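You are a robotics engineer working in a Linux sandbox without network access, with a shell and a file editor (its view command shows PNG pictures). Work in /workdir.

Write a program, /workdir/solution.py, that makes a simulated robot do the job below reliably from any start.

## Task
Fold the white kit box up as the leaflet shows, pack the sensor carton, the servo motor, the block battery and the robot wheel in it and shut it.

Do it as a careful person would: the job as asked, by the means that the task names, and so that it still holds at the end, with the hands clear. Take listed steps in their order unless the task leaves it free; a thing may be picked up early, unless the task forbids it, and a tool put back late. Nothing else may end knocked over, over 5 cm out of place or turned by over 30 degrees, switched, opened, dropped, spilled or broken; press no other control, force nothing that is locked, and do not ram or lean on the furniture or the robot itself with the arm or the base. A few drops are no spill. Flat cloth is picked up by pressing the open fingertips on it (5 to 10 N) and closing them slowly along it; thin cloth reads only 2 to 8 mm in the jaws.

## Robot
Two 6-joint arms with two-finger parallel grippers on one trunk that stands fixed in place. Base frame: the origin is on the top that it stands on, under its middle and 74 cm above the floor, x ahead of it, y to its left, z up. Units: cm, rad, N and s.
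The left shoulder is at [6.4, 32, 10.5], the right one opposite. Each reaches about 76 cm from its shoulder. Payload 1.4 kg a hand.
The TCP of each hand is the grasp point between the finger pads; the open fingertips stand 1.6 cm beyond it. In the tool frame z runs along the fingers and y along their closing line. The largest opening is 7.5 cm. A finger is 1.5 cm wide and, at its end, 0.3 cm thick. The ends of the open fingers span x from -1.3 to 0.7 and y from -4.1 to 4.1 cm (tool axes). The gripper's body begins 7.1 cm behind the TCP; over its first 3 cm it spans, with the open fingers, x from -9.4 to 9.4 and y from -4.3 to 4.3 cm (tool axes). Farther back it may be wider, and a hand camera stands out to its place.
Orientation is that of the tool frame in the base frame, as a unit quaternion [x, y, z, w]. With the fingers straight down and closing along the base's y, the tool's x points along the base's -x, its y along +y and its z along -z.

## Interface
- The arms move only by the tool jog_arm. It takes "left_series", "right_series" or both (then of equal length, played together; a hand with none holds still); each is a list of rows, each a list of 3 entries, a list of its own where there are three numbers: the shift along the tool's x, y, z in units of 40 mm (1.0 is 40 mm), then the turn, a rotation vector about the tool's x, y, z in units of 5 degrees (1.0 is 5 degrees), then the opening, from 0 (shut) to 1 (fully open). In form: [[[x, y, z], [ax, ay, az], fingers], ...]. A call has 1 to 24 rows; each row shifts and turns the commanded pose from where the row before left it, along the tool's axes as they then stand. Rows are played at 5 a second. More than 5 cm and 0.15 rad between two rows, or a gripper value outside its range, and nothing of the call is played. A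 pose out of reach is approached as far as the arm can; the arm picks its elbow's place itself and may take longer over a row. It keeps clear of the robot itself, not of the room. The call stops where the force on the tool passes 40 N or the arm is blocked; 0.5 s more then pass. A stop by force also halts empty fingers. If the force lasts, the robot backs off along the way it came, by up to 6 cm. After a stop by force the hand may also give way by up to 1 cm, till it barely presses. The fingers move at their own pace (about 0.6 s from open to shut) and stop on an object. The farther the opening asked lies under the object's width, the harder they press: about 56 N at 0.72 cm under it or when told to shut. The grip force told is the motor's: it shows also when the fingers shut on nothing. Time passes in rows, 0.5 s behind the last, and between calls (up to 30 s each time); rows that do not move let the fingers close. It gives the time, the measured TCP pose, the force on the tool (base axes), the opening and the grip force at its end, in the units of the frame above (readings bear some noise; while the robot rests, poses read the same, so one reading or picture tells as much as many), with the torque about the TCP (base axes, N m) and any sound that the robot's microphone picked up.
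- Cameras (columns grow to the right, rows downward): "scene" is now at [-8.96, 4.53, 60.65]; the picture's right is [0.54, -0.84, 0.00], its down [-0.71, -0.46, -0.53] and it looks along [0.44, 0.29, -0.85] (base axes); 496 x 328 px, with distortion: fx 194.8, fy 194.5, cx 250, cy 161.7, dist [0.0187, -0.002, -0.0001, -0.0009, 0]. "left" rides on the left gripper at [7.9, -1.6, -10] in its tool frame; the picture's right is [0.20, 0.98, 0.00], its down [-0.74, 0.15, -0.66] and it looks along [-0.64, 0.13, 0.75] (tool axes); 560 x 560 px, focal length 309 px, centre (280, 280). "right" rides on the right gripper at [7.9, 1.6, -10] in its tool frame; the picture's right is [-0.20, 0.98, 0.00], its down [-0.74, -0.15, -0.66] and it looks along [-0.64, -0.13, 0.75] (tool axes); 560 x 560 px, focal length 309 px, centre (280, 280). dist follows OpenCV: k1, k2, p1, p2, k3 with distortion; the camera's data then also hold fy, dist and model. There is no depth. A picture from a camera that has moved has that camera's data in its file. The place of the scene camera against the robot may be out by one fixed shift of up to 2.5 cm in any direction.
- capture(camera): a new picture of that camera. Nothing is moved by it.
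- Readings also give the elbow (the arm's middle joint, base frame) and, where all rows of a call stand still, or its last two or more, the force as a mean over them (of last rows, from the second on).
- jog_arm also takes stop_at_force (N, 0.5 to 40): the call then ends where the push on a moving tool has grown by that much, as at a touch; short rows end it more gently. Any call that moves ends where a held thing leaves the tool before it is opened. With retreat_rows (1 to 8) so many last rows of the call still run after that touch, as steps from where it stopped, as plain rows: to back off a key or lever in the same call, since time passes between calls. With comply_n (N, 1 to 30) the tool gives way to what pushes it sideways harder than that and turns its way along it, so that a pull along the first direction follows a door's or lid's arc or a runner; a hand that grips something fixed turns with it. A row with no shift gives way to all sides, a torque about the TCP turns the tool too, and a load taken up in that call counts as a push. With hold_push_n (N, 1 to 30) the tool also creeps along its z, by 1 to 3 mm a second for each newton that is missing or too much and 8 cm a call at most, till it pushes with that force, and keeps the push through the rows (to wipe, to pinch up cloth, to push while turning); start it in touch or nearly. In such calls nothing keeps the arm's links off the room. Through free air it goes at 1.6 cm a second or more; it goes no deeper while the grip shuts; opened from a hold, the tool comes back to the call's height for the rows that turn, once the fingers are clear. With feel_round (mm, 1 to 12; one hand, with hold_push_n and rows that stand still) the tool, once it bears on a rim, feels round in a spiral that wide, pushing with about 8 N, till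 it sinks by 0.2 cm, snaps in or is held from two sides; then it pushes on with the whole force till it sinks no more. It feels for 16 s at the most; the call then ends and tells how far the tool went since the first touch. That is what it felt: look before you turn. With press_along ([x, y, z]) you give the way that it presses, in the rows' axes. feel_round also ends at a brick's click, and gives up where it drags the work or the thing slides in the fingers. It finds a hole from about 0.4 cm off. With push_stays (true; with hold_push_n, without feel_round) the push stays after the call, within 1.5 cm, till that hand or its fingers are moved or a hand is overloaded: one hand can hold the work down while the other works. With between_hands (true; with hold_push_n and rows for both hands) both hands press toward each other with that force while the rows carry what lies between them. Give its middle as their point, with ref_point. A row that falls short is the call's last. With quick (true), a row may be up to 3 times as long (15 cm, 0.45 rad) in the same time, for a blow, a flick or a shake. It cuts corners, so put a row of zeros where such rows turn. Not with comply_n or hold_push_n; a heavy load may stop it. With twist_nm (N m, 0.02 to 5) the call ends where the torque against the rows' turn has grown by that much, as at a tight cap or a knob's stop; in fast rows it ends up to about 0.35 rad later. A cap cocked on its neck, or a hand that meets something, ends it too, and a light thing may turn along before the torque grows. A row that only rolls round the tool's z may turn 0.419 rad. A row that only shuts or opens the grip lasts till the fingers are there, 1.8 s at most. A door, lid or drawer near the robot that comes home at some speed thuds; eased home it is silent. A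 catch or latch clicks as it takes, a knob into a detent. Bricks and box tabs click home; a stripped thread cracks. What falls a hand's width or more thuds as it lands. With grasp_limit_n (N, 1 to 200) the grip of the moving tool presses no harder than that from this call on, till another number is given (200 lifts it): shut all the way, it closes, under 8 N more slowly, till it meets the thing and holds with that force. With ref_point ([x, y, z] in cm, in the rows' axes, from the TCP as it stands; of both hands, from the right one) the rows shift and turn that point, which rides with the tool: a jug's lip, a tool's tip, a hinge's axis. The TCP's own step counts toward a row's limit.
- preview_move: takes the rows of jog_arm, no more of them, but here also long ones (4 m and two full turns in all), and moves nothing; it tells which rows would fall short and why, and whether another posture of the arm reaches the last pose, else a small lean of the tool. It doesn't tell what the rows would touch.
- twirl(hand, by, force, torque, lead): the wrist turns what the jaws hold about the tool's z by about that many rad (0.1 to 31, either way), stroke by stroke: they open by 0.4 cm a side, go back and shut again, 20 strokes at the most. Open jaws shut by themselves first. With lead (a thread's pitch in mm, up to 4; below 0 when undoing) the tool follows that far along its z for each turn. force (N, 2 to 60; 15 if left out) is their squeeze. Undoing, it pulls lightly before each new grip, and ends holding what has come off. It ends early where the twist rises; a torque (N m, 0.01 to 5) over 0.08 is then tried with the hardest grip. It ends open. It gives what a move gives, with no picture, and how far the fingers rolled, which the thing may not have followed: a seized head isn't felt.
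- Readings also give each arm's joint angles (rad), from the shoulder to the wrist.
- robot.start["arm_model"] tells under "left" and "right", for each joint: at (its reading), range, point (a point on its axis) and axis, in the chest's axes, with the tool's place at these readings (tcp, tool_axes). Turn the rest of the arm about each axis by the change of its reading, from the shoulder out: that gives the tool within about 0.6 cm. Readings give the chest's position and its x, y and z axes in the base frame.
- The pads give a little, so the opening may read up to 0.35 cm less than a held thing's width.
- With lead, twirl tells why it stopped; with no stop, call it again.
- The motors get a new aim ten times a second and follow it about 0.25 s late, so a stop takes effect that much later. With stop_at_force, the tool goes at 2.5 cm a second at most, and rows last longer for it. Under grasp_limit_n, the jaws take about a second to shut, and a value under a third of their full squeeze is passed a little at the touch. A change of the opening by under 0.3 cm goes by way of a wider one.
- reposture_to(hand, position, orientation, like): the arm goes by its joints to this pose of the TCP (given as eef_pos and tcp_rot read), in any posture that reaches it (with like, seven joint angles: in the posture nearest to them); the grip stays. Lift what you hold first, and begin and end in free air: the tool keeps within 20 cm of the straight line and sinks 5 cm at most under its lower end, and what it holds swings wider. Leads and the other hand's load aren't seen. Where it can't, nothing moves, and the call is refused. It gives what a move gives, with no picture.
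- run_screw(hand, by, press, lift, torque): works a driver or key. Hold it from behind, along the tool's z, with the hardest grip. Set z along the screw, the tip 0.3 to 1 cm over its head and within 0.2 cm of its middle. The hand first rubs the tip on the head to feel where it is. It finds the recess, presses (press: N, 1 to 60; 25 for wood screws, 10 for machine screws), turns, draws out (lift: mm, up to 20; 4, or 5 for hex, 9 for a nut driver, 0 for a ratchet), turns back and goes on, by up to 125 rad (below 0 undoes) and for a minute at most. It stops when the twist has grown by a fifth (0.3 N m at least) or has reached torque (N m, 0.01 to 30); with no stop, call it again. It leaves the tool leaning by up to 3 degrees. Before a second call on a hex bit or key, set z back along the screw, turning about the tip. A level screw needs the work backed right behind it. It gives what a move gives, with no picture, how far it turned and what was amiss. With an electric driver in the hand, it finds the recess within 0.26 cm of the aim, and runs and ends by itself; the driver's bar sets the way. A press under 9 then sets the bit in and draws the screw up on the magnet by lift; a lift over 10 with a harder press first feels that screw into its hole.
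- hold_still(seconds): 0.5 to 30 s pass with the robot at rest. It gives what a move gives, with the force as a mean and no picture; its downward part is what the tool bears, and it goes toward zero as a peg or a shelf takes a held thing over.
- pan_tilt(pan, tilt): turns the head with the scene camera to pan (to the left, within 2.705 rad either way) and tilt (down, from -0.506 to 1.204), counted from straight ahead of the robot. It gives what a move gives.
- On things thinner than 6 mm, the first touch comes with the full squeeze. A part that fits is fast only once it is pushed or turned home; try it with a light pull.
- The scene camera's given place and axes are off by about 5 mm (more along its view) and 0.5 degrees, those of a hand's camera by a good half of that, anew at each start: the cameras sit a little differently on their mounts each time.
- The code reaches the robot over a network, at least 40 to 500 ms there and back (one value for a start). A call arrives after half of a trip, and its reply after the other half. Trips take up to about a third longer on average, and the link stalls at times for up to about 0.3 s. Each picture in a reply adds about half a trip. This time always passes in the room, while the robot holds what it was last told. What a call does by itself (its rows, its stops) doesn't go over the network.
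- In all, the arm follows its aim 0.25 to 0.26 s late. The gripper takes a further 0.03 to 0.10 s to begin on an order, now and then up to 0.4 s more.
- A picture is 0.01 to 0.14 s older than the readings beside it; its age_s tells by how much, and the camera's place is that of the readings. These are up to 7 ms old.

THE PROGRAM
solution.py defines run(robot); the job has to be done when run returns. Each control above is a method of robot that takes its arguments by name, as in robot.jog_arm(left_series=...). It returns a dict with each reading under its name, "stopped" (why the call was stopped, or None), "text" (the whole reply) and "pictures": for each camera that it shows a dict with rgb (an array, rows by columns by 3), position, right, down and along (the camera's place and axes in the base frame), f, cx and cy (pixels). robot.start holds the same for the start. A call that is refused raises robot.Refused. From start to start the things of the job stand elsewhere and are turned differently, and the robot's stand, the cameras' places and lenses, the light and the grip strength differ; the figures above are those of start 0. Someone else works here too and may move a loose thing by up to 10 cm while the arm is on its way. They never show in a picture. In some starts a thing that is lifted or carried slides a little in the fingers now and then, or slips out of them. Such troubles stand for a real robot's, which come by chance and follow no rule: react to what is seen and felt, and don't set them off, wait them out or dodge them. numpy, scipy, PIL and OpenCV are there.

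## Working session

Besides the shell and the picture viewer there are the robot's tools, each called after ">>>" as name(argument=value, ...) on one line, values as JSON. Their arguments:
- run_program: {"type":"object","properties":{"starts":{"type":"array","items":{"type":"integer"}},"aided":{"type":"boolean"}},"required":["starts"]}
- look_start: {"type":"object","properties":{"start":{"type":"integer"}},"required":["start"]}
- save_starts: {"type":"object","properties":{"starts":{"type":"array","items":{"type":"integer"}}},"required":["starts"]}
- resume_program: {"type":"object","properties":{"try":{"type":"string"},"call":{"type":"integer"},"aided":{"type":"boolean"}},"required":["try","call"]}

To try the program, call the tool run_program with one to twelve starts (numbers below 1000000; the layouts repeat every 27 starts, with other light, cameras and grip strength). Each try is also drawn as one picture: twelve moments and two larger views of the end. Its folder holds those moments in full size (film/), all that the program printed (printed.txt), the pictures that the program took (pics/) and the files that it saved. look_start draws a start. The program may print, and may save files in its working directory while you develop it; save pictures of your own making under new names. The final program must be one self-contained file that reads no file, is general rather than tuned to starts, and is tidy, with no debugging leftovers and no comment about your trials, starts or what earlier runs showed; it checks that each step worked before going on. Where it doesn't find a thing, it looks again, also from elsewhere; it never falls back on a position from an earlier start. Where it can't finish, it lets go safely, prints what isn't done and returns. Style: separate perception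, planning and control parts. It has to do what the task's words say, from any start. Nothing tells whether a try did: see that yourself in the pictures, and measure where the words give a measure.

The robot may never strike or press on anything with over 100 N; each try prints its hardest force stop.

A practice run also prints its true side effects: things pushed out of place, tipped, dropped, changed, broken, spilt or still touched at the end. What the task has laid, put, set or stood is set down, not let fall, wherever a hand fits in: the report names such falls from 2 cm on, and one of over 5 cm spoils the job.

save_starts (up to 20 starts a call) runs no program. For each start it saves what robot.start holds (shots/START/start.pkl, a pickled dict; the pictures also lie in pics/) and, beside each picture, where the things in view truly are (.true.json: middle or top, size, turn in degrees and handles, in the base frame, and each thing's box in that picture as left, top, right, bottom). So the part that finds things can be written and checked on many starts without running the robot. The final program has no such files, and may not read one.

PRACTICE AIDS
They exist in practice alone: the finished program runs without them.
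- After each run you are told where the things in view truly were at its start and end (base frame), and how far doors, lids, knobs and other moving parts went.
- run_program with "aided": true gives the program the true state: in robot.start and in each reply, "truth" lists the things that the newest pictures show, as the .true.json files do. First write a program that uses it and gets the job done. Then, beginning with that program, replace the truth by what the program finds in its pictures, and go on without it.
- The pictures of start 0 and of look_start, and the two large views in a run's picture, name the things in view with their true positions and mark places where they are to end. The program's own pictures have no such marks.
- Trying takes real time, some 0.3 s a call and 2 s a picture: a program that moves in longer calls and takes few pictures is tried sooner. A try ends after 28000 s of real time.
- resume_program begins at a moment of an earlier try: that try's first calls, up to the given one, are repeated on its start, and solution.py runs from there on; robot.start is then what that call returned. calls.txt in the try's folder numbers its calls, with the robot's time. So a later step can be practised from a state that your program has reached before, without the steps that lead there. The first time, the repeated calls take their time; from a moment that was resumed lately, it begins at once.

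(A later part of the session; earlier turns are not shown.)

```bash
cd /workdir; cat > /tmp/a.py <<'E'
exec(open('tools/lib.py').read())
import sys; sys.path.insert(0,'tools'); from mont import mont
log,S=load('050_start121'); cs=[c for c in captures(log) if 640<c[0]<665]; print(cs)
for i in range(312,322): print(i, log[i][0], {t['name'][14:]:t['now'] for t in log[i][2].get('truth',[]) if 'now' in t and ('front wall' in t['name'] or 'inner' in t['name'] or 'top' in t['name'])})
cv2.imwrite('view/a.png',np.hstack([picture(log,c[1])['rgb'][...,::-1] for c in cs[:2]]))
E
python3 /tmp/a.py; ls runs/050_start121/film
```

```text
[(643.5, 313, 'right'), (664.5, 323, 'right')]
312 jog_arm {'inner wall': 60.7, 'wall top': 5.2, 'front wall': 49.9}
313 capture {'inner wall': 60.7, 'wall top': 5.2, 'front wall': 49.9}
314 jog_arm {'inner wall': 60.7, 'wall top': 5.2, 'front wall': 49.9}
315 jog_arm {'wall top': 5.2, 'inner wall': 60.7, 'front wall': 49.9}
316 jog_arm {'inner wall': 60.7, 'wall top': 5.2, 'front wall': 49.9}
317 jog_arm {'inner wall': 60.7, 'wall top': 5.2, 'front wall': 49.9}
318 jog_arm {'inner wall': 80.6, 'front wall': 20.8, 'wall top': 6.3}
319 jog_arm {'front wall': 36.7, 'inner wall': 60.5, 'wall top': 5.4}
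320 jog_arm {'front wall': 36.7, 'wall top': 5.4, 'inner wall': 60.5}
321 jog_arm {'inner wall': 57.4, 'wall top': 4.4, 'front wall': 33.5}
00_0s.png
01_23s.png
02_71s.png
03_125s.png
04_202s.png
05_315s.png
06_417s.png
07_543s.png
08_622s.png
09_732s.png
10_818s.png
11_916s.png
```

View /workdir/view/a.png

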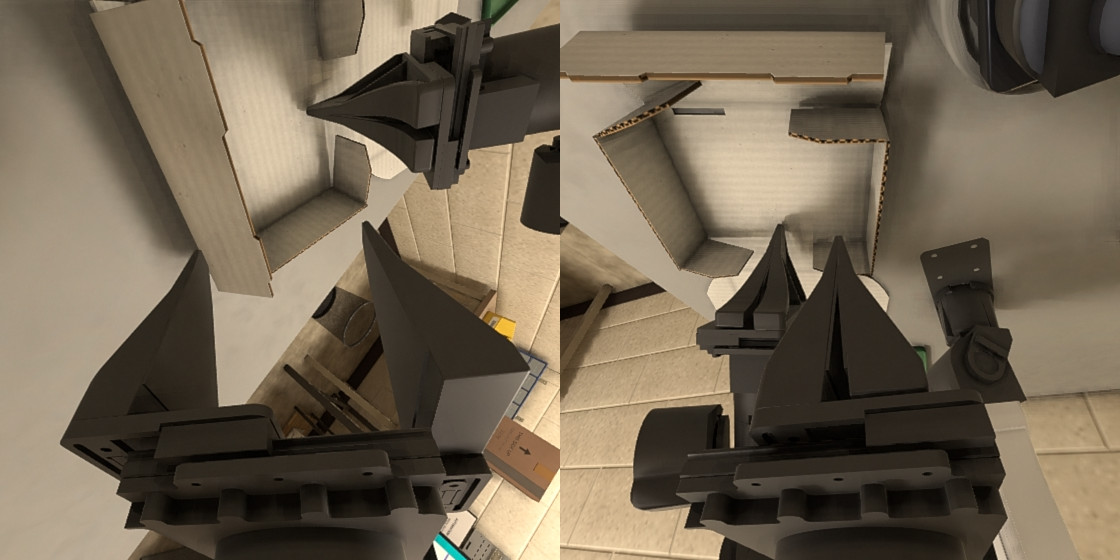

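```bash
cd /workdir; cat > /tmp/t14.sh <<'E'
cd /workdir
run(){ python3 mim/go.py exp/r4.py "$@" 2>&1 | grep -vE "^ |^Trace" | sed -E "s/'angles': \{.*'inner wall': ([0-9]+), 'wall top': ([0-9]+), 'front wall': ([0-9]+)\}/L \3 \2 \1/; s/['{}]//g; s/--- seed: ., box: //" | cut -c1-160 | paste - - ; }
A="box=(22,-14,180)"; B="box=(20,14,-9)"; C="box=(20,-16,-161)"; D="box=(19,7,-22)"; F="angles=L(50,2,16)"
if [ "$1" != limp ]; then
run "seed=1,$A,$F" "seed=2,$A,$F,strong=1.3,arg=.4" "seed=3,$B,$F,strong=1.3" "seed=4,$C,$F,strong=1.2,arg=.5" "seed=9,$C,$F,strong=.7,arg=-.4" > /tmp/a1 &
run "seed=5,$B,$F,strong=.85,arg=-.5" "seed=6,$B,$F,strong=1.4,arg=-.4" "seed=7,$A,$F,strong=1.15,arg=.6" "seed=8,$D,$F,strong=1.5" "seed=10,$D,$F,strong=1,arg=.3"  > /tmp/a2; wait; cat /tmp/a1 /tmp/a2; fi
if [ "$1" != fresh ]; then
run "seed=1,$D,angles=L(50,5,61)" "seed=2,$C,angles=L(48,6,75),strong=1.3" "seed=3,$A,angles=L(45,30,75)" "seed=4,$A,angles=L(50,10,35)" > /tmp/a1 &
run "seed=5,$D,angles=L(40,45,78)" "seed=6,$D,angles=L(52,6,75),arg=.4" "seed=7,$A,angles=L(50,28,26)" "seed=8,$A,angles=L(50,9,50),arg=-.3"  > /tmp/a2; wait; cat /tmp/a1 /tmp/a2; fi
E
bash /tmp/t14.sh fresh
cat > /tmp/e.py <<'E'
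import sys; sys.path.insert(0,'tools'); from ed import *
J,S='src/e_job.py','src/c_shapes.py'
cut(S,"        up = [at(wall, force=np.interp(wall - start, (0, 8, 70)","class FrontLatch",'''        forces = ((start, 90), (1, 7)) if self.limp else (start + np.array([0, 8, 70]), (1.5, 4, 3))
        up = [at(wall, force=np.interp(wall, *forces)) for wall in np.linspace(start, end, int(abs(end - start) / 5) + 2)]
        over = [Stop((u, v, z), axes(share), opening, fingertip(finger, opening), (along - 2.5 * self.limp, 0, down))
                for u, z, share, opening, along, down in self.OVER_AND_DOWN[3 * self.limp:] if u < max(up[-1].place[0], 4.75)]
        if self.limp:
            across_top = [up[-1].but(opening=opening, point=up[-1].point + finger * (FULL_OPENING - opening) / 2 * Y) for opening in np.linspace(7, 3.8, 9)]
        else:
            across_top, over = through(up[-1:] + over[:-4], 0.6), over[-4:]
        ready = at(start, gap=2.2)
        return [[from_above(ready, 7 + 2 * self.limp), ready], [at(start, gap=1.1), at(start)], up, across_top,
                through(across_top[-1:] + over, 0.4), [FrontLatch.pinch(blades, v, across)] * 3]


''')
sub(J,'''        hand, (arc, shut) = self.begin(task)
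        option, clicks = self.choice[2], self.arms.clicks
        self.follow(hand, arc)
''','''        hand, (*legs, shut) = self.begin(task)
        option, clicks = self.choice[2], self.arms.clicks
        self.roll_over(hand, task, *legs)
''')
sub(J,'''    def roll_front(self, task):
''','''    def roll_over(self, hand, task, closer, up, across, down):
        self.follow(hand, closer)
        if task.limp:
            self.steer(hand, up)
        self.follow(hand, (up[-1:] if task.limp else up) + across)
        self.steer(hand, down)
        self.follow(hand, down[-1:])

    def roll_front(self, task):
''')
sub('exp/r4.py','''    d.follow(hand,arcs[0])
    if arcs[1:]: d.roll_over(hand,arcs[1])
''','''    d.roll_over(hand,t,*arcs)
''')
E
python3 /tmp/e.py; echo; bash /tmp/t14.sh
```

```text
(22, -14, 180), L 50 2 16 None	(left, (-1, 0, 28, 0)) [5.5 0.1 2.7] w2.55 [90, 22, 121] | [6.  0.1 2.6] w1.38 [90, 43, 123] 7s [ 0. -0.] 
(22, -14, 180), L 50 2 16, strong: 1.3 0.4	(left, (-1, 0, 28, 0)) [5.1 0.3 2.9] w2.45 [90, 17, 125] | [5.7 0.3 2.8] w1.34 [90, 39, 126] 7s [-0.4 -0. ] 
(20, 14, -9), L 50 2 16, strong: 1.3 None	(right, (-1, 0, 28, 0)) [5.3 0.4 2.8] w2.52 [90, 19, 123] | [5.9 0.4 2.7] w1.35 [90, 41, 125] 7s [ 0. -0.] 
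(20, -16, -161), L 50 2 16, strong: 1.2 0.5	(left, (-1, -2, 28, -15)) [ 4.9 -2.   2.8] w2.49 [90, 19, 123] | [ 5.5 -2.   2.7] w1.34 [90, 41, 125] 8s [-0.5 -0. ] 
(20, -16, -161), L 50 2 16, strong: 0.7 -0.4	(left, (-1, -2, 28, -15)) [ 5.8 -2.1  2.8] w2.47 [89, 31, 119] | [ 6.6 -2.1  2.9] w0.85 [91, 56, 124] 8s [ 0.4 -0. ] 
(20, 14, -9), L 50 2 16, strong: 0.85 -0.5	(right, (-1, 0, 28, 0)) [6.1 0.1 2.2] w2.46 [90, 29, 120] | [6.9 0.1 2.3] w0.73 [91, 50, 129] 7s [ 0.5 -0. ] 
(20, 14, -9), L 50 2 16, strong: 1.4 -0.4	(right, (-1, 0, 28, 0)) [5.7 0.6 2.8] w2.49 [90, 23, 124] | [6.5 0.6 2.8] w0.84 [91, 53, 127] 7s [ 0.4 -0. ] 
(22, -14, 180), L 50 2 16, strong: 1.15 0.6	(left, (-1, 0, 28, 0)) [5.  0.  2.7] w2.35 [90, 15, 128] | [5.7 0.  2.6] w0.88 [91, 49, 129] 7s [-0.6 -0. ] 
(19, 7, -22), L 50 2 16, strong: 1.5 None	(right, (1, 2, 28, 15)) [5.5 1.6 3.2] w2.63 [90, 16, 120] | [5.9 1.6 3.2] w1.86 [90, 28, 123] 8s [0. 0.] 
--- seed: 10, box: (19, 7, -22), L 50 2 16, strong: 1 0.3	(right, (1, 2, 28, 15)) [5.6 2.  2.9] w2.60 [90, 22, 120] | [6.1 2.  2.9] w1.55 [90, 40, 122] 8s [-0.3  0. ] 

(22, -14, 180), L 50 2 16 None	(left, (-1, 0, 28, 0)) [ 5.6 -0.1  2.3] w2.31 [90, 18, 131] | [ 6.3 -0.1  2.3] w0.83 [91, 52, 127] 16s [ 0.1 -0. ] 
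(22, -14, 180), L 50 2 16, strong: 1.3 0.4	(left, (-1, 0, 28, 0)) [ 5.1 -0.3  2.1] w2.37 [90, 18, 132] | [ 5.9 -0.3  2. ] w0.87 [91, 53, 126] 16s [-0.4 -0. ] 
(20, 14, -9), L 50 2 16, strong: 1.3 None	(right, (-1, 0, 28, 0)) [ 5.4 -0.1  2.4] w2.31 [90, 13, 136] | [ 6.2 -0.1  2.3] w0.85 [91, 51, 128] 18s [0.1 0. ] 
(20, -16, -161), L 50 2 16, strong: 1.2 0.5	(left, (-1, -2, 28, -15)) [ 5.  -2.3  2.2] w2.35 [90, 17, 132] | [ 5.8 -2.2  2. ] w0.85 [91, 53, 126] 20s [-0.4 -0. ] 
(20, -16, -161), L 50 2 16, strong: 0.7 -0.4	(left, (-1, -2, 28, -15)) [ 5.9 -2.   2.6] w2.29 [90, 32, 123] | [ 6.6 -2.   2.7] w0.85 [91, 55, 124] 13s [ 0.4 -0. ] 
(20, 14, -9), L 50 2 16, strong: 0.85 -0.5	(right, (-1, 0, 28, 0)) [ 6.2 -0.5  0.4] w2.31 [90, 19, 137] | [ 7.  -0.4  1.2] w0.84 [91, 53, 127] 12s [0.6 0. ] 
(20, 14, -9), L 50 2 16, strong: 1.4 -0.4	(right, (-1, 0, 28, 0)) [ 5.7 -0.1  2.5] w2.37 [90, 21, 129] | [ 6.5 -0.   2.6] w0.84 [91, 52, 127] 13s [0.4 0. ] 
(22, -14, 180), L 50 2 16, strong: 1.15 0.6	(left, (-1, 0, 28, 0)) [ 5.  -0.2  2.2] w2.33 [90, 16, 133] | [ 5.8 -0.2  2.1] w0.84 [91, 50, 129] 19s [-0.6 -0. ] 
(19, 7, -22), L 50 2 16, strong: 1.5 None	(right, (1, 2, 28, 15)) [5.6 2.3 2.2] w2.30 [90, 11, 139] | [6.3 2.2 2.1] w0.86 [91, 50, 129] 13s [0. 0.] 
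--- seed: 10, box: (19, 7, -22), L 50 2 16, strong: 1 0.3	(right, (1, 2, 28, 15)) [5.7 2.3 2.2] w2.28 [90, 13, 138] | [6.4 2.2 2.1] w0.84 [91, 53, 126] 12s [-0.3  0. ] 
(19, 7, -22), L 50 5 61 None	(right, (1, 2, 40, 15)) [5.7 1.8 2.3] w2.38 [90, 27, 125] | [6.4 1.8 2.2] w0.85 [91, 55, 125] 13s [0. 0.] 
(20, -16, -161), L 48 6 75, strong: 1.3 None	(left, (-1, -2, 40, -15)) [ 5.6 -1.8  2.1] w2.27 [90, 14, 138] | [ 6.3 -1.9  2.1] w0.84 [91, 52, 127] 15s [ 0. -0.] 
(22, -14, 180), L 45 30 75 None	(left, (1, 2, 40, 15)) [5.9 1.9 1.8] w2.24 [89, 39, 117] | [6.6 1.9 1.8] w0.84 [91, 54, 125] 16s [ 0. -0.] 
(22, -14, 180), L 50 10 35 None	(left, (-1, 0, 28, 0)) [ 5.6 -0.1  2.3] w2.28 [90, 25, 125] | [ 6.4 -0.1  2.3] w0.71 [90, 44, 136] 15s [ 0. -0.] 
(19, 7, -22), L 40 45 78 None	(right, (1, 2, 40, 15)) [5.8 1.9 2.1] w2.23 [88, 52, 105] | [6.3 1.9 2.1] w0.86 [91, 56, 124] 18s [-0.  0.] 
(19, 7, -22), L 52 6 75 0.4	(right, (1, 2, 40, 15)) [5.  2.3 2.2] w2.26 [90, 16, 137] | [5.7 2.4 2.2] w0.84 [91, 53, 126] 17s [-0.3  0.1] 
(22, -14, 180), L 50 28 26 None	(left, (1, 2, 40, 15)) [3.4 2.5 2.1] w2.19 [46, 25, 21] | [5.5 2.  2.4] w-0.12 [46, 26, 21] 27s [ 0. -0.] (left rail, inner wall): 1.6
(22, -14, 180), L 50 9 50 -0.3	(left, (1, 2, 40, 15)) [5.8 1.9 2.3] w2.41 [90, 32, 120] | [6.7 2.2 2.2] w0.85 [91, 55, 125] 16s [0.5 0.2] 
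```

```bash
cd /workdir; cat > /tmp/a.py <<'E'
exec(open('tools/lib.py').read())
print(JOINT_MIN,JOINT_MAX)
log,S=load('050_start109')
for i in (365,366,369,370):
    r=log[i][2]; print(i,inverse('right',np.array(r['right_eef_pos']),Rotation.from_quat(r['right_tcp_rot']).as_matrix())[0], r['right_joint angles'], r['right_eef_pos'],[k for k in r if 'reach' in k])
print(np.round(log[369][1]['right_series'][0][0],3),np.round(log[369][1]['right_series'][0][1],3), np.round(log[369][1]['right_series'][3][1],3))
k=log[370][1]; print(inverse('right',np.array(k['position']),Rotation.from_quat(k['orientation']).as_matrix())[0])
print([ (j['range']) for j in log[0][2]['arm_model']['right']['joints']] if 'joints' in log[0][2]['arm_model']['right'] else str(log[0][2]['arm_model']['right'])[:600])
E
python3 /tmp/a.py; grep -h "out of reach row" runs/0[45]*/out.txt | sed -E 's/row [0-9]+//g' | sort | uniq -c | sort -rn | head; grep -n "def within_limits" -A8 src/a_geometry.py
```

```text
[-2.58 -1.54  0.04 -1.54  0.04 -2.06] [3.02 2.06 3.05 1.54 3.11 2.06]
365 [1.1  0.5  1.42 1.08 1.5  1.22] [1.098, 0.499, 0.0, 1.424, 1.079, 1.497, 1.222] [20.18, 9.35, 7.2] []
366 [1.1  0.53 1.37 1.15 1.52 1.22] [1.101, 0.531, 0.0, 1.374, 1.152, 1.517, 1.218] [20.08, 8.81, 7.07] []
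369 [1.1  0.53 1.37 1.15 1.51 1.22] [1.1, 0.527, 0.0, 1.37, 1.154, 1.513, 1.216] [20.11, 8.88, 7.33] ['right hand out of reach, approached as far as the arm can']
370 [1.11 0.54 1.37 1.14 1.53 1.23] [1.107, 0.536, 0.0, 1.372, 1.145, 1.525, 1.225] [20.08, 9.06, 6.88] []
[0. 0. 0.] [0. 0. 0.] [-0.04  0.98  0.  ]
[1.11 0.59 1.39 1.12 1.56 1.23]
{'at': [0.00855, 0.45239, 0.0, 1.28893, 1.41948, 1.56015, 0.01012], 'range': [[-2.58309, 3.01942], [-1.53589, 2.05949], [0.0, 0.0], [0.03491, 3.05433], [-1.53589, 1.53589], [0.03491, 3.10669], [-2.05949, 2.05949]], 'point': [[6.0, -30.0, -4.09], [8.0, -29.98, 0.0], [8.0, -29.98, 0.0], [19.54, -29.88, 23.75], [44.7, -29.67, 25.5], [48.51, -29.64, 18.03], [44.49, -29.63, 14.58]], 'axis': [[0.0, 0.0, 1.0], [-0.0085, 1.0, 0.0], [0.0, 0.0, 0.0], [-0.0085, 1.0, 0.0], [-0.0085, 1.0, 0.0], [-0.9998, -0.0085, 0.0193], [-0.0193, 0.0105, -0.9998]], 'slides': [False, False, False, False, False, False, Fal
134:def within_limits(hand, q):
135-    """Joint angles inside their ranges that keep the fingertips where these angles have them."""
136-    low, high = JOINT_MIN + 0.02, JOINT_MAX - 0.02
137-    if ((q >= low) & (q <= high)).all():
138-        return q
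139-    p, R = forward(hand, q)
140-    target = p + R @ fingertip(0, 0)
141-    for _ in range(6):
142-        q = np.clip(q, low, high)
```

```bash
cd /workdir; grep -h "out of reach," runs/0[345]*/out.txt | sed -E 's/row [0-9]+//g; s/.*can  \(//' | sort | uniq -c | sort -rn | head -8; cat > /tmp/e.py <<'E'
import sys; sys.path.insert(0,'tools'); from ed import *
J,S,D='src/e_job.py','src/c_shapes.py','src/d_control.py'
sub(J,"""            try:
                self.follow(hand, [pinch.but(opening=2.0)] * 2 + between(pinch.but(opening=2.0), better.but(opening=2.0), 0.7))
            except OutOfReach:
                better = between(pinch, better, 1, 0.07)[-3:][0]
""","""            self.follow(hand, [pinch.but(opening=2.0)] * 2 + between(pinch.but(opening=2.0), better.but(opening=2.0), 0.7))
""")
sub(J,"0.6 < self.arms.width(hand) < 1.6","0.6 < self.arms.width(hand) < 2")
sub(S,"angles['wall top'] + angles['inner wall'] > 50","angles['wall top'] + angles['inner wall'] > 57")
sub(D,"""            if slipped:
                self.carrying.clear()
""","""            if short and not stopped and float(short[2]) < 0.3:
                self.adrift.update(part)
                rest = {hand: path[i + int(short[1]):] for hand, path in fine.items()}
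                return self.play(rest) if any(rest.values()) else None
            if slipped:
                self.carrying.clear()
""")
E
python3 /tmp/e.py; cat tools/dry.py; tail -30 /tmp/dry.txt | cut -c1-200
```

```text
     20 : the arm would meet the other arm; short by 0.4 cm and 0.017 rad)
      9 : the arm would meet the other arm; short by 0.6 cm and 0.017 rad)
      8 : the arm would meet the robot's body; short by 0.4 cm and 0.017 rad)
      8 : the arm would meet the other arm; short by 0.3 cm and 0.017 rad)
      7 : the arm would meet the robot's body; short by 0.7 cm and 0.017 rad)
      7 : the arm would meet the other arm; short by 2.6 cm and 0.0 rad)
      5 : the arm would meet the robot's body; short by 0.3 cm and 0.017 rad)
      5 : the arm would meet the other arm; short by 1.3 cm and 0.0 rad)
# the whole plan with ideal outcomes and no physics: finds planning dead ends
import sys; sys.path.insert(0,'/workdir/tools')
from lib import *
import traceback
ROOMS=pickle.load(open('/workdir/tools/rooms.pkl','rb'))
class FakeArms(Arms):
    forced=None
    def joints(s,h): return s.goal[h] if hasattr(s,'goal') else Arms.joints(s,h)
    def width(s,h): return s.forced if s.forced else s.opening[h] if hasattr(s,'opening') else 7.5
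    def play(s,aims,grip_limit=None):
        for h,p in aims.items(): s.aim[h],s.opening[h]=p[-1]
    def settle(s,*a): pass
    def wait(s,t): pass
    def anchor(s,h): pass
class Dry(Job):
    def __init__(s,layout,seed):
        s.R=R=ROOMS[layout]; robot=type('R',(),dict(start=dict(R['start'],time=0)))(); Job.__init__(s,robot); s.arms=FakeArms(robot,s.estimate); s.out=[]; s.rng=np.random.default_rng(seed); s.t0=time.process_time()
        s.estimate.x[:36]=np.r_[Estimate.ARM_SPREAD,Estimate.ARM_SPREAD]*s.rng.normal(size=36); s.estimate.covariance*=.02
    def scan_room(s):
        R=s.R; s.room.furnish(R['edges'],R['kinds']); s.estimate.place_box(R['box'],.1,.01); s.place_tray(R['tray']); L=R['leaflet']; s.room.solids['leaflet']=Solid(L+unit(L-L.mean(0)))
    def calibrate(s,h): pass
    def check_tray(s,v): pass
    def views_of(s,*a): pass
    def look(s,h):
        s.estimate.angle_spread={k:v and .7 for k,v in s.estimate.angle_spread.items()}; return True
    def steer(s,h,stops): s.follow(h,stops); return stops[-1]
    def lean_on(s,*a): pass
    def roll_front(s,task):
        s.arms.forced=.8
        try: Job.roll_front(s,task)
        finally: s.arms.forced=None
    def latch_front(s,h,p,t):
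        r=Job.latch_front(s,h,p,t); s.arms.clicks+=2; return r
    def hand_view(s,h): return None
    def see_part(s,v,n):
        if n in s.packed: return s.on_table(PARTS[n][1]),s.estimate.x[38]+np.pi/2
        c,y=s.R['parts'].get(n,(s.R['tray'],0)); return np.array([*c[:2],.4]),np.radians(y)
    def overlook(s,*a): Job.overlook(s,*a); return True
    def take(s,h,p,o):
        s.arms.forced=p.across(o[0])-.1
        try: return Job.take(s,h,p,o)
        finally: s.arms.forced=None
    def note(s,tag,hand=None):
        if tag.startswith('=='): w=tag.split(); s.out.append(w[1][:5]+':'+''.join(x.strip("(',)")[:2] for x in w[2:]))
        elif tag=='ready' and s.choice: s.out[-1]+='[%.1f]'%s.choice[0]
        elif tag.startswith('goal'): s.out.append('\n   >'+' '.join(tag[5:].replace('. ',' ').split()))
        elif tag.startswith('BLOCK'): s.out.append('\n   !!'+tag[8:])
        if time.process_time()-s.t0>700: raise Failed('cpu')
def one(a):
    d=Dry(*a)
    try: d.carry_out()
    except Exception: d.out.append(traceback.format_exc(limit=-3))
    print('L%d/%d cpu %.0f moves %d: %s'%(*a,time.process_time()-d.t0,sum(o.startswith('\n   >') for o in d.out),' '.join(d.out)),flush=True)
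if __name__=='__main__':
    import multiprocessing as mp
    seed=int(sys.argv[2]); mp.Pool(int(sys.argv[1])).map(one,[(int(l),seed) for l in sys.argv[3:]] or [(l,seed) for l in sorted(ROOMS)],1)
L23/4 cpu 44 moves 7: EdgeL:si1[1.5] Overb:si1[2.6] EdgeL:si-1[1.4] Overb:si-1[2.5] move:inwa 
   >[ 18 -6 330.02] 3.3 15[1.5] EdgeL:inwa[0.6] EarFo:frea1[1.8] EarFo:frea-1[1.9] move:baea1 
   >[ 30 -4 200.01] 3.2 16[1.5] EarFo:baea1[2.0] EarFo:baea-1[2.2] Squar:si-1[1.5] move:frwa 
   >[22 -8 30.] 0.7 54[0.8][1.5] Front:frwa[0.9] move:wi1 
   >[ 12 -12 200.01] 4.5 1[1.5][1.1] EdgeL:wi1[1.4] Overb:wi1[2.5] EdgeL:wi-1[1.4] Overb:wi-1[2.4] EdgeL:fl[1.2] Overb:fl[2.3] LidLi:bawa[1.0] move:bawa 
   >[ 26 -10 280.02] 1.2 1[0.7] LidSw:bawa[1.9] pack:seca 
   >[ 26 -4 200.01] 1.4 0[1.5] pack:seca[0.8] pack:semo[0.9] pack:blba[1.5] pack:rowh[1.4] move:li 
   >[ 26 -8 230.02] 0.9 6[1.5] LidSh:li[1.3]
L22/4 cpu 64 moves 12: EdgeL:si1[1.5] Overb:si1[2.6] EdgeL:si-1[1.4] Overb:si-1[2.0] move:inwa 
   >[ 20 -14 0.] 2.7 23[1.5] move:inwa 
   >[ 30 -34 80.01] 1.5 42[1.1] EdgeL:inwa[0.6] EarFo:baea1[1.9] move:frea1 
   >[ 28 -14 10.] 2.2 31[1.5] EarFo:frea1[2.0] EarFo:frea-1[2.3] move:baea-1 
   >[ 22 -22 90.01] 1.4 44[1.5] EarFo:baea-1[2.2] move:frwa 
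   >None 0.0 59 move:frwa 
   >None 0.0 59 move:frwa 
   >[ 28 -24 80.01] 1.3 45[1.5] Front:frwa[0.1] EdgeL:wi1[0.6] EdgeL:wi-1[0.7] EdgeL:fl[1.4] move:wi1 
   >[ 12 -14 170.01] 3.3 15[1.1] Overb:wi1[2.4] Overb:wi-1[2.3] Overb:fl[2.1] move:bawa 
   >[ 30 -12 100.01] 1.3 15[1.1] LidLi:bawa[2.1] move:bawa 
   >[ 26 -20 270.02] 1.3 2[1.1] LidSw:bawa[2.0] pack:seca[0.9] pack:semo[0.2] pack:blba 
   >[ 26 -14 0.] 1.5 1[1.5] pack:blba[0.9] pack:rowh[0.7] move:li 
   >[ 28 -18 310.02] 1.0 4[1.5] LidSh:li[1.6]
L25/4 cpu 62 moves 8: EdgeL:si1[0.1] Overb:si1[1.8] move:si-1 
   >[ 14 -10 30.] 3.8 8[0.4][1.5] EdgeL:si-1[1.4] Overb:si-1[2.3] EdgeL:inwa[1.0] EarFo:frea1[1.0] EarFo:frea-1[1.4] move:baea1 
   >[ 24 -16 170.01] 2.8 22[1.1] EarFo:baea1[2.4] move:baea-1 
   >[ 16 -16 120.01] 1.3 44[1.5] EarFo:baea-1[2.1] move:frwa 
   >None 0.0 59 move:frwa 
   >[ 12 -12 10.] 1.3 50[0.1] Front:frwa[0.1] move:wi1 
   >[ 12 -10 150.01] 4.4 9[0.5][1.5] EdgeL:wi1[1.1] Overb:wi1[2.3] EdgeL:wi-1[1.1] Overb:wi-1[2.2] move:fl 
   >[ 24 -14 290.02] 4.0 4[1.5][1.5] EdgeL:fl[0.4] Overb:fl[2.5] LidLi:bawa[1.6] LidSw:bawa[1.8] pack:seca[0.4] pack:semo[0.3] pack:blba[0.0] pack:rowh[0.7] move:li 
   >[ 18 2 110.01] 1.0 6[1.5][1.5] LidSh:li[1.5]
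```

```bash
cd /workdir; ./mk.sh exp/all.py; sed -i 's/MOST_TIME = 2150/MOST_TIME = 2500/' dev/harness.py; sed -i 's/if n\[0\]>2/if n[0]>3/' exp/all.py; ./mk.sh exp/all.py; cp -r src old/src_054; timeout 300 python3 tools/dry.py 2 5 0 3 | tail -4 | cut -c1-200; (nice python3 tools/dry.py 1 6 > /tmp/dry.txt 2>&1 &)
```

```text
   >[ 28 -30 280.02] 4.2 1[1.1] EdgeL:wi1[1.0] Overb:wi1[2.1] EdgeL:wi-1[1.5] Overb:wi-1[2.0] EdgeL:fl[0.5] move:fl 
   >[ 22 -32 250.02] 1.6 26[1.5] Overb:fl[2.6] move:bawa 
   >[ 28 -12 70.01] 1.8 8[1.1][1.5] LidLi:bawa[1.5] LidSw:bawa[1.0] pack:seca[0.7] pack:semo[0.3] pack:blba[1.1] pack:rowh[0.7] move:li 
   >[ 26 -10 100.01] 1.0 4[1.5] LidSh:li[1.6]
```

>>> run_program(starts=[137,141,143,144,147,148,149,152,153,154,157,158], aided=true)

```text
start 137: the program ran to its end; ended at 1373 s after 729 calls; force stops 1, the hardest at 40 N; side effects: none; picture: runs/054_start137/film.png
truly, at the start (base frame, cm): white kit box middle [20.0, 13.4, 0.2], turned 154.0 degrees; sensor carton middle [13.7, 55.3, 1.3], turned -172.0 degrees; white kit box inside top [19.9, 13.2, 0.3], turned 154.0 degrees; servo motor middle [13.1, 64.1, 1.4], turned 179.0 degrees; block battery middle [21.9, 64.7, 1.3], turned -170.0 degrees; robot wheel middle [22.5, 56.1, 1.3], turned -176.0 degrees; white kit box left front ear middle [33.5, 17.1, 0.2], turned to -0.0 degrees (shut 90.0, open 0.0); white kit box inner wall middle [26.3, 26.3, 0.2], turned to 0.0 degrees (shut 90.0, open 0.0); white kit box wall top middle [25.1, 23.9, 0.2], turned to -0.0 degrees (shut 90.0, open 0.0); white kit box front wall middle [23.9, 21.5, 0.2], turned to -0.0 degrees (shut 90.0, open 0.0); white kit box left side middle [29.5, 8.8, 0.2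], turned to -0.0 degrees (shut 90.0, open 0.0); white kit box right front ear middle [14.6, 26.3, 0.2], turned to -0.0 degrees (shut 90.0, open 0.0); white kit box left lid wing middle [20.7, -6.8, 0.2], turned to 0.0 degrees (shut 90.0, open 0.0); white kit box right side middle [10.5, 18.0, 0.2], turned to -0.0 degrees (shut 90.0, open 0.0); white kit box left back ear middle [25.5, 0.8, 0.2], turned to 0.0 degrees (shut 90.0, open 0.0); white kit box back wall middle [16.1, 5.3, 0.2], turned to -0.0 degrees (shut 90.0, open 0.0)
truly, at the end (base frame, cm): white kit box wall top middle [26.3, -7.6, 4.9], turned to 81.6 degrees (shut 90.0, open 0.0); white kit box front wall middle [26.3, -8.0, 2.5], turned to 89.4 degrees (shut 90.0, open 0.0); white kit box inner wall middle [26.3, -7.2, 2.6], turned to 97.4 degrees (shut 90.0, open 0.0); white kit box lid flap middle [26.2, -6.8, 2.3], turned to 84.2 degrees (shut 90.0, open 0.0); white kit box back wall middle [26.1, 5.5, 2.5], turned to 87.6 degrees (shut 90.0, open 0.0); white kit box right side middle [34.3, -1.2, 2.5], turned to 89.7 degrees (shut 90.0, open 0.0); white kit box right lid wing middle [33.5, -0.7, 2.8], turned to 101.7 degrees (shut 90.0, open 0.0); white kit box lid middle [26.2, -0.6, 4.5], turned to 95.5 degrees (shut 90.0, open 0.0); kit tray middle [17.9, 59.9, 0.6], turned -176.0 degrees; white kit box left lid wing middle [18.8, -0.9, 2.8], turned to 101.7 degrees (shut 90.0, open 0.0); white kit box left side middle [18.0, -1.4, 2.5], turned to 89.8 degrees (shut 90.0, open 0.0)
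truly, parts that move: white kit box left front ear turns from 90 (shut) to 0 (open) degrees: -0 at the start, -4.4 to 172 on the way, 89.6 at the end; white kit box inner wall turns from 90 (shut) to 0 (open) degrees: 0 at the start, -0.1 to 123.7 on the way, 97.4 at the end; white kit box wall top turns from 90 (shut) to 0 (open) degrees: -0 at the start, -0 to 84.3 on the way, 81.6 at the end; white kit box front wall turns from 90 (shut) to 0 (open) degrees: -0 at the start, -0.2 to 92.3 on the way, 89.4 at the end; white kit box left side turns from 90 (shut) to 0 (open) degrees: -0 at the start, -0 to 136.6 on the way, 89.8 at the end; white kit box right front ear turns from 90 (shut) to 0 (open) degrees: -0 at the start, -3.4 to 170.7 on the way, 89.6 at the end; white kit box left lid wing turns from 90 (shut) to 0 (open) degrees: 0 at the start, 0 to 172 on the way, 101.7 at the end; white kit box right side turns from 90 (shut) to 0 (open) degrees: -0 at the start, -0 to 136.1 on the way, 89.7 at the end

start 141: the program ran to its end; ended at 1236 s after 673 calls; force stops 0; side effects: none; picture: runs/054_start141/film.png
truly, at the start (base frame, cm): white kit box middle [25.6, -11.7, 0.2], turned 101.0 degrees; sensor carton middle [29.9, 18.9, 1.3], turned -109.0 degrees; white kit box inside top [25.5, -11.7, 0.3], turned 101.0 degrees; servo motor middle [21.8, 22.3, 1.4], turned -118.0 degrees; block battery middle [25.2, 30.4, 1.3], turned -107.0 degrees; robot wheel middle [33.1, 27.1, 1.3], turned -113.0 degrees; white kit box left front ear middle [36.8, -20.2, 0.2], turned to -0.0 degrees (shut 90.0, open 0.0); kit tray middle [27.5, 24.6, 0.6], turned -113.0 degrees; white kit box left side middle [27.7, -22.0, 0.2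], turned to -0.0 degrees (shut 90.0, open 0.0); white kit box front wall middle [34.5, -9.9, 0.2], turned to -0.0 degrees (shut 90.0, open 0.0); white kit box wall top middle [37.1, -9.4, 0.2], turned to -0.0 degrees (shut 90.0, open 0.0); white kit box inner wall middle [39.7, -8.9, 0.2], turned to 0.0 degrees (shut 90.0, open 0.0); white kit box left back ear middle [18.9, -23.8, 0.2], turned to 0.0 degrees (shut 90.0, open 0.0); white kit box back wall middle [16.8, -13.5, 0.2], turned to -0.0 degrees (shut 90.0, open 0.0); white kit box right front ear middle [32.6, 0.4, 0.2], turned to -0.0 degrees (shut 90.0, open 0.0); white kit box left lid wing middle [10.1, -24.5, 0.2], turned to 0.0 degrees (shut 90.0, open 0.0)
truly, at the end (base frame, cm): white kit box middle [26.4, 1.5, 0.2], turned 170.0 degrees; sensor carton middle [30.0, 3.6, 1.2], turned 170.0 degrees; white kit box inside top [26.4, 1.3, 0.3], turned 170.0 degrees; servo motor middle [29.1, -1.3, 1.3], turned -11.0 degrees; block battery middle [23.3, 5.3, 1.2], turned -12.0 degrees; robot wheel middle [22.9, 0.0, 1.2], turned -137.0 degrees; kit tray middle [27.4, 24.7, 0.6], turned -113.0 degrees; white kit box wall top middle [27.6, 7.7, 4.9], turned to 83.6 degrees (shut 90.0, open 0.0); white kit box front wall middle [27.6, 8.1, 2.5], turned to 89.4 degrees (shut 90.0, open 0.0); white kit box inner wall middle [27.5, 7.4, 2.6], turned to 95.7 degrees (shut 90.0, open 0.0); white kit box left back ear middle [30.7, -5.7, 2.5], turned to 89.6 degrees (shut 90.0, open 0.0); white kit box back wall middle [25.2, -5.2, 2.5], turned to 87.6 degrees (shut 90.0, open 0.0); white kit box lid middle [26.3, 0.8, 4.5], turned to 95.5 degrees (shut 90.0, open 0.0); white kit box left lid wing middle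 [33.6, -0.3, 2.8], turned to 102.2 degrees (shut 90.0, open 0.0); white kit box left side middle [34.5, 0.0, 2.5], turned to 89.7 degrees (shut 90.0, open 0.0); white kit box right back ear middle [19.9, -3.7, 2.5], turned to 89.6 degrees (shut 90.0, open 0.0)
truly, parts that move: white kit box left front ear turns from 90 (shut) to 0 (open) degrees: -0 at the start, -2.5 to 172 on the way, 89.6 at the end; white kit box left side turns from 90 (shut) to 0 (open) degrees: -0 at the start, -0 to 135.6 on the way, 89.7 at the end; white kit box front wall turns from 90 (shut) to 0 (open) degrees: -0 at the start, -0.1 to 109.6 on the way, 89.4 at the end; white kit box wall top turns from 90 (shut) to 0 (open) degrees: -0 at the start, -0.6 to 86 on the way, 83.6 at the end; white kit box inner wall turns from 90 (shut) to 0 (open) degrees: 0 at the start, 0 to 122.8 on the way, 95.7 at the end; white kit box left back ear turns from 90 (shut) to 0 (open) degrees: 0 at the start, -2.5 to 172 on the way, 89.6 at the end; white kit box back wall turns from 90 (shut) to 0 (open) degrees: -0 at the start, -0.9 to 90.6 on the way, 87.6 at the end; white kit box right front ear turns from 90 (shut) to 0 (open) degrees: -0 at the start, -0 to 172 on the way, 90.9 at the end

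start 143: the program ran to its end; ended at 1674 s after 891 calls; force stops 1, the hardest at 40 N; side effects: none; picture: runs/054_start143/film.png
truly, at the start (base frame, cm): white kit box middle [21.5, 20.6, 0.2], turned 107.0 degrees; sensor carton middle [20.9, 55.2, 1.3], turned -38.0 degrees; white kit box inside top [21.3, 20.5, 0.3], turned 107.0 degrees; servo motor middle [15.1, 48.7, 1.4], turned -47.0 degrees; block battery middle [8.5, 54.6, 1.3], turned -36.0 degrees; robot wheel middle [14.3, 61.0, 1.3], turned -42.0 degrees; white kit box inner wall middle [35.2, 24.8, 0.2], turned to 0.0 degrees (shut 90.0, open 0.0); white kit box wall top middle [32.7, 24.0, 0.2], turned to -0.0 degrees (shut 90.0, open 0.0); white kit box front wall middle [30.1, 23.2, 0.2], turned to -0.0 degrees (shut 90.0, open 0.0); white kit box right front ear middle [27.2, 33.3, 0.2], turned to -0.0 degrees (shut 90.0, open 0.0); white kit box left front ear middle [33.4, 13.3, 0.2], turned to -0.0 degrees (shut 90.0, open 0.0); white kit box right side middle [18.4, 30.6, 0.2], turned to -0.0 degrees (shut 90.0, open 0.0); white kit box left side middle [24.6, 10.5, 0.2], turned to -0.0 degrees (shut 90.0, open 0.0); white kit box back wall middle [12.9, 17.9, 0.2], turned to -0.0 degrees (shut 90.0, open 0.0); white kit box right back ear middle [9.8, 27.9, 0.2], turned to 0.0 degrees (shut 90.0, open 0.0); white kit box left back ear middle [16.0, 7.9, 0.2], turned to 0.0 degrees (shut 90.0, open 0.0)
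truly, at the end (base frame, cm): white kit box middle [22.7, -7.1, 0.2], turned 35.0 degrees; sensor carton middle [21.1, -10.6, 1.2], turned -145.0 degrees; white kit box inside top [22.6, -7.0, 0.3], turned 35.0 degrees; servo motor middle [18.5, -6.6, 1.3], turned -146.0 degrees; block battery middle [26.5, -7.4, 1.2], turned -144.0 degrees; robot wheel middle [24.0, -3.1, 1.2], turned -70.0 degrees; white kit box wall top middle [26.3, -12.3, 4.9], turned to 87.8 degrees (shut 90.0, open 0.0); white kit box front wall middle [26.5, -12.6, 2.5], turned to 89.4 degrees (shut 90.0, open 0.0); white kit box inner wall middle [26.1, -12.0, 2.6], turned to 91.3 degrees (shut 90.0, open 0.0); white kit box right lid wing middle [24.7, 2.9, 10.0], turned to 102.5 degrees (shut 90.0, open 0.0); white kit box left side middle [16.0, -11.8, 2.5], turned to 89.1 degrees (shut 90.0, open 0.0); white kit box lid flap middle [19.1, -1.8, 16.9], turned to 56.8 degrees (shut 90.0, open 0.0); white kit box right side middle [29.5, -2.5, 2.5], turned to 89.0 degrees (shut 90.0, open 0.0); kit tray middle [14.7, 54.9, 0.6], turned -42.0 degrees; white kit box left lid wing middle [12.6, -5.4, 10.0], turned to 102.2 degrees (shut 90.0, open 0.0); white kit box right back ear middle [23.7, 1.3, 2.5], turned to 88.6 degrees (shut 90.0, open 0.0)
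truly, parts that move: white kit box inner wall turns from 90 (shut) to 0 (open) degrees: 0 at the start, -0.5 to 122.5 on the way, 91.3 at the end; white kit box wall top turns from 90 (shut) to 0 (open) degrees: -0 at the start, -0.1 to 90.6 on the way, 87.8 at the end; white kit box front wall turns from 90 (shut) to 0 (open) degrees: -0 at the start, -0.1 to 92.6 on the way, 89.4 at the end; white kit box right front ear turns from 90 (shut) to 0 (open) degrees: -0 at the start, -2.3 to 172 on the way, 89.6 at the end; white kit box left front ear turns from 90 (shut) to 0 (open) degrees: -0 at the start, -1 to 172 on the way, 90.9 at the end; white kit box right side turns from 90 (shut) to 0 (open) degrees: -0 at the start, -0 to 135.5 on the way, 89 at the end; white kit box left side turns from 90 (shut) to 0 (open) degrees: -0 at the start, -0 to 134.7 on the way, 89.1 at the end; white kit box back wall turns from 90 (shut) to 0 (open) degrees: -0 at the start, -1.3 to 90.6 on the way, 51.4 at the end

start 144: the program ran to its end; ended at 254 s after 158 calls; force stops 0; side effects: none; picture: runs/054_start144/film.png
truly, at the start (base frame, cm): white kit box middle [15.2, -13.0, 0.2], turned 101.0 degrees; sensor carton middle [30.7, 3.8, 1.3], turned 158.0 degrees; white kit box inside top [15.1, -13.1, 0.3], turned 101.0 degrees; servo motor middle [34.6, 11.7, 1.4], turned 149.0 degrees; block battery middle [42.5, 7.8, 1.3], turned 160.0 degrees; robot wheel middle [38.7, 0.1, 1.3], turned 154.0 degrees; white kit box left front ear middle [26.3, -21.6, 0.2], turned to -0.0 degrees (shut 90.0, open 0.0); kit tray middle [36.6, 5.8, 0.6], turned 154.0 degrees; white kit box inner wall middle [29.3, -10.3, 0.2], turned to 0.0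 degrees (shut 90.0, open 0.0); white kit box wall top middle [26.7, -10.8, 0.2], turned to -0.0 degrees (shut 90.0, open 0.0); white kit box left side middle [17.2, -23.3, 0.2], turned to -0.0 degrees (shut 90.0, open 0.0); white kit box front wall middle [24.1, -11.3, 0.2], turned to -0.0 degrees (shut 90.0, open 0.0); white kit box right front ear middle [22.3, -0.9, 0.2], turned to -0.0 degrees (shut 90.0, open 0.0); white kit box left back ear middle [8.4, -25.0, 0.2], turned to 0.0 degrees (shut 90.0, open 0.0); white kit box right side middle [13.2, -2.7, 0.2], turned to -0.0 degrees (shut 90.0, open 0.0); white kit box back wall middle [6.4, -14.7, 0.2], turned to -0.0 degrees (shut 90.0, open 0.0)
truly, at the end (base frame, cm): white kit box middle [14.6, -14.6, 0.2], turned 109.0 degrees; sensor carton middle [30.7, 3.8, 1.3], turned 158.0 degrees; white kit box inside top [14.4, -14.7, 0.3], turned 109.0 degrees; servo motor middle [34.6, 11.7, 1.4], turned 149.0 degrees; block battery middle [42.5, 7.8, 1.3], turned 160.0 degrees; robot wheel middle [38.7, 0.1, 1.3], turned 154.0 degrees; white kit box left front ear middle [26.7, -21.6, 0.2], turned to 0.1 degrees (shut 90.0, open 0.0); white kit box left side middle [17.9, -24.6, 0.2], turned to 0.1 degrees (shut 90.0, open 0.0); white kit box inner wall middle [28.2, -10.0, 0.2], turned to -0.0 degrees (shut 90.0, open 0.0); white kit box wall top middle [25.7, -10.8, 0.2], turned to -0.0 degrees (shut 90.0, open 0.0); white kit box front wall middle [23.1, -11.7, 0.2], turned to 0.1 degrees (shut 90.0, open 0.0); white kit box left back ear middle [9.4, -27.4, 0.2], turned to 0.4 degrees (shut 90.0, open 0.0); kit tray middle [36.6, 5.8, 0.6], turned 154.0 degrees; white kit box back wall middle [6.0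, -17.5, 0.2], turned to 0.0 degrees (shut 90.0, open 0.0); white kit box right front ear middle [20.0, -1.8, 0.8], turned to 0.0 degrees (shut 90.0, open 0.0); white kit box left lid wing middle [0.7, -29.3, 0.2], turned to 0.0 degrees (shut 90.0, open 0.0)
truly, parts that move: white kit box left front ear turns from 90 (shut) to 0 (open) degrees: -0 at the start, -0 to 0.1 on the way, 0.1 at the end; white kit box inner wall turns from 90 (shut) to 0 (open) degrees: 0 at the start, 0 to 0 on the way, -0 at the end; white kit box wall top turns from 90 (shut) to 0 (open) degrees: -0 at the start, -0 to -0 on the way, -0 at the end; white kit box left side turns from 90 (shut) to 0 (open) degrees: -0 at the start, -0 to 0.1 on the way, 0.1 at the end; white kit box front wall turns from 90 (shut) to 0 (open) degrees: -0 at the start, -0 to 0.2 on the way, 0.1 at the end; white kit box right front ear turns from 90 (shut) to 0 (open) degrees: -0 at the start, -0 to -0 on the way, 0 at the end; white kit box left back ear turns from 90 (shut) to 0 (open) degrees: 0 at the start, 0 to 0.4 on the way, 0.4 at the end; white kit box right side turns from 90 (shut) to 0 (open) degrees: -0 at the start, -0 to 37.6 on the way, 15.7 at the end

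start 147: the program ran to its end; ended at 1647 s after 802 calls; force stops 1, the hardest at 40 N; side effects: none; picture: runs/054_start147/film.png
truly, at the start (base frame, cm): white kit box middle [25.2, -14.5, 0.2], turned 77.0 degrees; sensor carton middle [27.2, 21.4, 1.3], turned 3.0 degrees; white kit box inside top [25.0, -14.5, 0.3], turned 77.0 degrees; servo motor middle [27.0, 12.6, 1.4], turned -6.0 degrees; block battery middle [18.2, 12.7, 1.3], turned 5.0 degrees; robot wheel middle [18.4, 21.3, 1.3], turned -1.0 degrees; white kit box left front ear middle [31.8, -26.8, 0.2], turned to -0.0 degrees (shut 90.0, open 0.0); white kit box inner wall middle [39.2, -17.7, 0.2], turned to -0.0 degrees (shut 90.0, open 0.0); white kit box wall top middle [36.6, -17.1, 0.2], turned to -0.0 degrees (shut 90.0, open 0.0); white kit box front wall middle [34.0, -16.5, 0.2], turned to -0.0 degrees (shut 90.0, open 0.0); white kit box left side middle [22.8, -24.7, 0.2], turned to -0.0 degrees (shut 90.0, open 0.0); kit tray middle [22.7, 17.0, 0.6], turned -1.0 degrees; white kit box right front ear middle [36.5, -6.3, 0.2], turned to -0.0 degrees (shut 90.0, open 0.0); white kit box left back ear middle [14.1, -22.7, 0.2], turned to 0.0 degrees (shut 90.0, open 0.0); white kit box right side middle [27.5, -4.3, 0.2], turned to -0.0 degrees (shut 90.0, open 0.0); white kit box back wall middle [16.4, -12.5, 0.2], turned to -0.0 degrees (shut 90.0, open 0.0)
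truly, at the end (base frame, cm): white kit box middle [18.8, -18.2, 0.2], turned -151.0 degrees; sensor carton middle [27.2, 21.4, 1.3], turned 3.0 degrees; white kit box inside top [18.8, -18.3, 0.3], turned -151.0 degrees; servo motor middle [27.0, 12.6, 1.4], turned -6.0 degrees; block battery middle [18.2, 12.7, 1.3], turned 5.0 degrees; robot wheel middle [18.4, 21.3, 1.3], turned -1.0 degrees; white kit box left lid wing middle [35.6, -29.3, 0.2], turned to 1.3 degrees (shut 90.0, open 0.0); white kit box lid middle [27.2, -33.5, 0.2], turned to -0.0 degrees (shut 90.0, open 0.0); white kit box lid flap middle [31.1, -40.6, 0.2], turned to 0.2 degrees (shut 90.0, open 0.0); white kit box left back ear middle [27.0, -21.0, 2.9], turned to 87.6 degrees (shut 90.0, open 0.0); white kit box back wall middle [23.1, -26.1, 0.2], turned to -0.2 degrees (shut 90.0, open 0.0); white kit box right back ear middle [16.7, -26.7, 2.9], turned to 86.5 degrees (shut 90.0, open 0.0); white kit box right lid wing middle [19.0, -38.3, 0.2], turned to 0.2 degrees (shut 90.0, open 0.0); white kit box left side middle [26.2, -14.1, 2.5], turned to 80.9 degrees (shut 90.0, open 0.0); kit tray middle [22.7, 17.0, 0.6], turned -1.0 degrees; white kit box right side middle [11.3, -22.3, 2.5], turned to 80.8 degrees (shut 90.0, open 0.0)
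truly, parts that move: white kit box left front ear turns from 90 (shut) to 0 (open) degrees: -0 at the start, -2.7 to 172 on the way, 89.8 at the end; white kit box inner wall turns from 90 (shut) to 0 (open) degrees: -0 at the start, -0 to 128.9 on the way, 76.4 at the end; white kit box wall top turns from 90 (shut) to 0 (open) degrees: -0 at the start, -0 to 59.5 on the way, 33.3 at the end; white kit box front wall turns from 90 (shut) to 0 (open) degrees: -0 at the start, -0.1 to 97.9 on the way, 55.2 at the end; white kit box left side turns from 90 (shut) to 0 (open) degrees: -0 at the start, -0 to 135.7 on the way, 80.9 at the end; white kit box right front ear turns from 90 (shut) to 0 (open) degrees: -0 at the start, -0.7 to 172 on the way, 85.2 at the end; white kit box left back ear turns from 90 (shut) to 0 (open) degrees: 0 at the start, -2.7 to 172 on the way, 87.6 at the end; white kit box right side turns from 90 (shut) to 0 (open) degrees: -0 at the start, -0 to 134.6 on the way, 80.8 at the end

start 148: the program ran to its end; ended at 1270 s after 746 calls; force stops 1, the hardest at 40 N; side effects: none; picture: runs/054_start148/film.png
truly, at the start (base frame, cm): white kit box middle [24.9, 15.0, 0.2], turned 58.0 degrees; sensor carton middle [19.0, 45.7, 1.3], turned 175.0 degrees; white kit box inside top [24.7, 15.1, 0.3], turned 58.0 degrees; servo motor middle [20.3, 54.4, 1.4], turned 166.0 degrees; block battery middle [29.1, 53.1, 1.3], turned 177.0 degrees; robot wheel middle [27.7, 44.6, 1.3], turned 171.0 degrees; kit tray middle [24.0, 49.4, 0.6], turned 171.0 degrees; white kit box right lid wing middle [14.7, 32.4, 0.2], turned to 0.0 degrees (shut 90.0, open 0.0); white kit box right back ear middle [22.8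, 28.6, 0.2], turned to 0.0 degrees (shut 90.0, open 0.0); white kit box lid flap middle [3.2, 28.5, 0.2], turned to 0.0 degrees (shut 90.0, open 0.0); white kit box lid middle [10.0, 24.2, 0.2], turned to -0.0 degrees (shut 90.0, open 0.0); white kit box left front ear middle [27.2, 1.2, 0.2], turned to -0.0 degrees (shut 90.0, open 0.0); white kit box right side middle [30.4, 23.9, 0.2], turned to -0.0 degrees (shut 90.0, open 0.0); white kit box back wall middle [17.2, 19.7, 0.2], turned to -0.0 degrees (shut 90.0, open 0.0); white kit box inner wall middle [37.1, 7.4, 0.2], turned to 0.0 degrees (shut 90.0, open 0.0); white kit box wall top middle [34.8, 8.8, 0.2], turned to -0.0 degrees (shut 90.0, open 0.0)
truly, at the end (base frame, cm): white kit box middle [19.8, 4.9, 0.2], turned 162.0 degrees; sensor carton middle [23.2, 5.9, 1.2], turned -19.0 degrees; white kit box inside top [19.7, 4.8, 0.3], turned 162.0 degrees; block battery middle [17.0, 8.8, 1.2], turned -15.0 degrees; robot wheel middle [16.2, 3.8, 1.2], turned 122.0 degrees; kit tray middle [23.9, 49.4, 0.6], turned 171.0 degrees; white kit box wall top middle [21.8, 11.0, 4.9], turned to 79.0 degrees (shut 90.0, open 0.0); white kit box front wall middle [21.9, 11.3, 2.5], turned to 89.5 degrees (shut 90.0, open 0.0); white kit box inner wall middle [21.7, 10.6, 2.7], turned to 100.0 degrees (shut 90.0, open 0.0); white kit box left side middle [27.5, 2.4, 2.5], turned to 89.7 degrees (shut 90.0, open 0.0); white kit box lid middle [17.2, -2.8, 9.8], turned to 51.6 degrees (shut 90.0, open 0.0); white kit box lid flap middle [18.2, 0.1, 16.7], turned to 47.5 degrees (shut 90.0, open 0.0); white kit box right side middle [12.0, 7.5, 2.5], turned to 89.1 degrees (shut 90.0, open 0.0); white kit box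 back wall middle [17.2, -2.8, 2.0], turned to 51.6 degrees (shut 90.0, open 0.0); white kit box right lid wing middle [10.8, 1.1, 9.7], turned to 101.9 degrees (shut 90.0, open 0.0)
truly, parts that move: white kit box right lid wing turns from 90 (shut) to 0 (open) degrees: 0 at the start, 0 to 172 on the way, 101.9 at the end; white kit box right back ear turns from 90 (shut) to 0 (open) degrees: 0 at the start, -4.4 to 172 on the way, 88.6 at the end; white kit box lid flap turns from 90 (shut) to 0 (open) degrees: 0 at the start, 0 to 98.7 on the way, 47.5 at the end; white kit box lid turns from 90 (shut) to 0 (open) degrees: -0 at the start, -1.6 to 86.6 on the way, 51.6 at the end; white kit box left front ear turns from 90 (shut) to 0 (open) degrees: -0 at the start, -17.1 to 172 on the way, 89.6 at the end; white kit box right side turns from 90 (shut) to 0 (open) degrees: -0 at the start, -0 to 136.6 on the way, 89.1 at the end; white kit box back wall turns from 90 (shut) to 0 (open) degrees: -0 at the start, -0.8 to 90.6 on the way, 51.6 at the end; white kit box inner wall turns from 90 (shut) to 0 (open) degrees: 0 at the start, -0.1 to 122.4 on the way, 100 at the end

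start 149: the program ran to its end; ended at 943 s after 497 calls; force stops 0; side effects: none; picture: runs/054_start149/film.png
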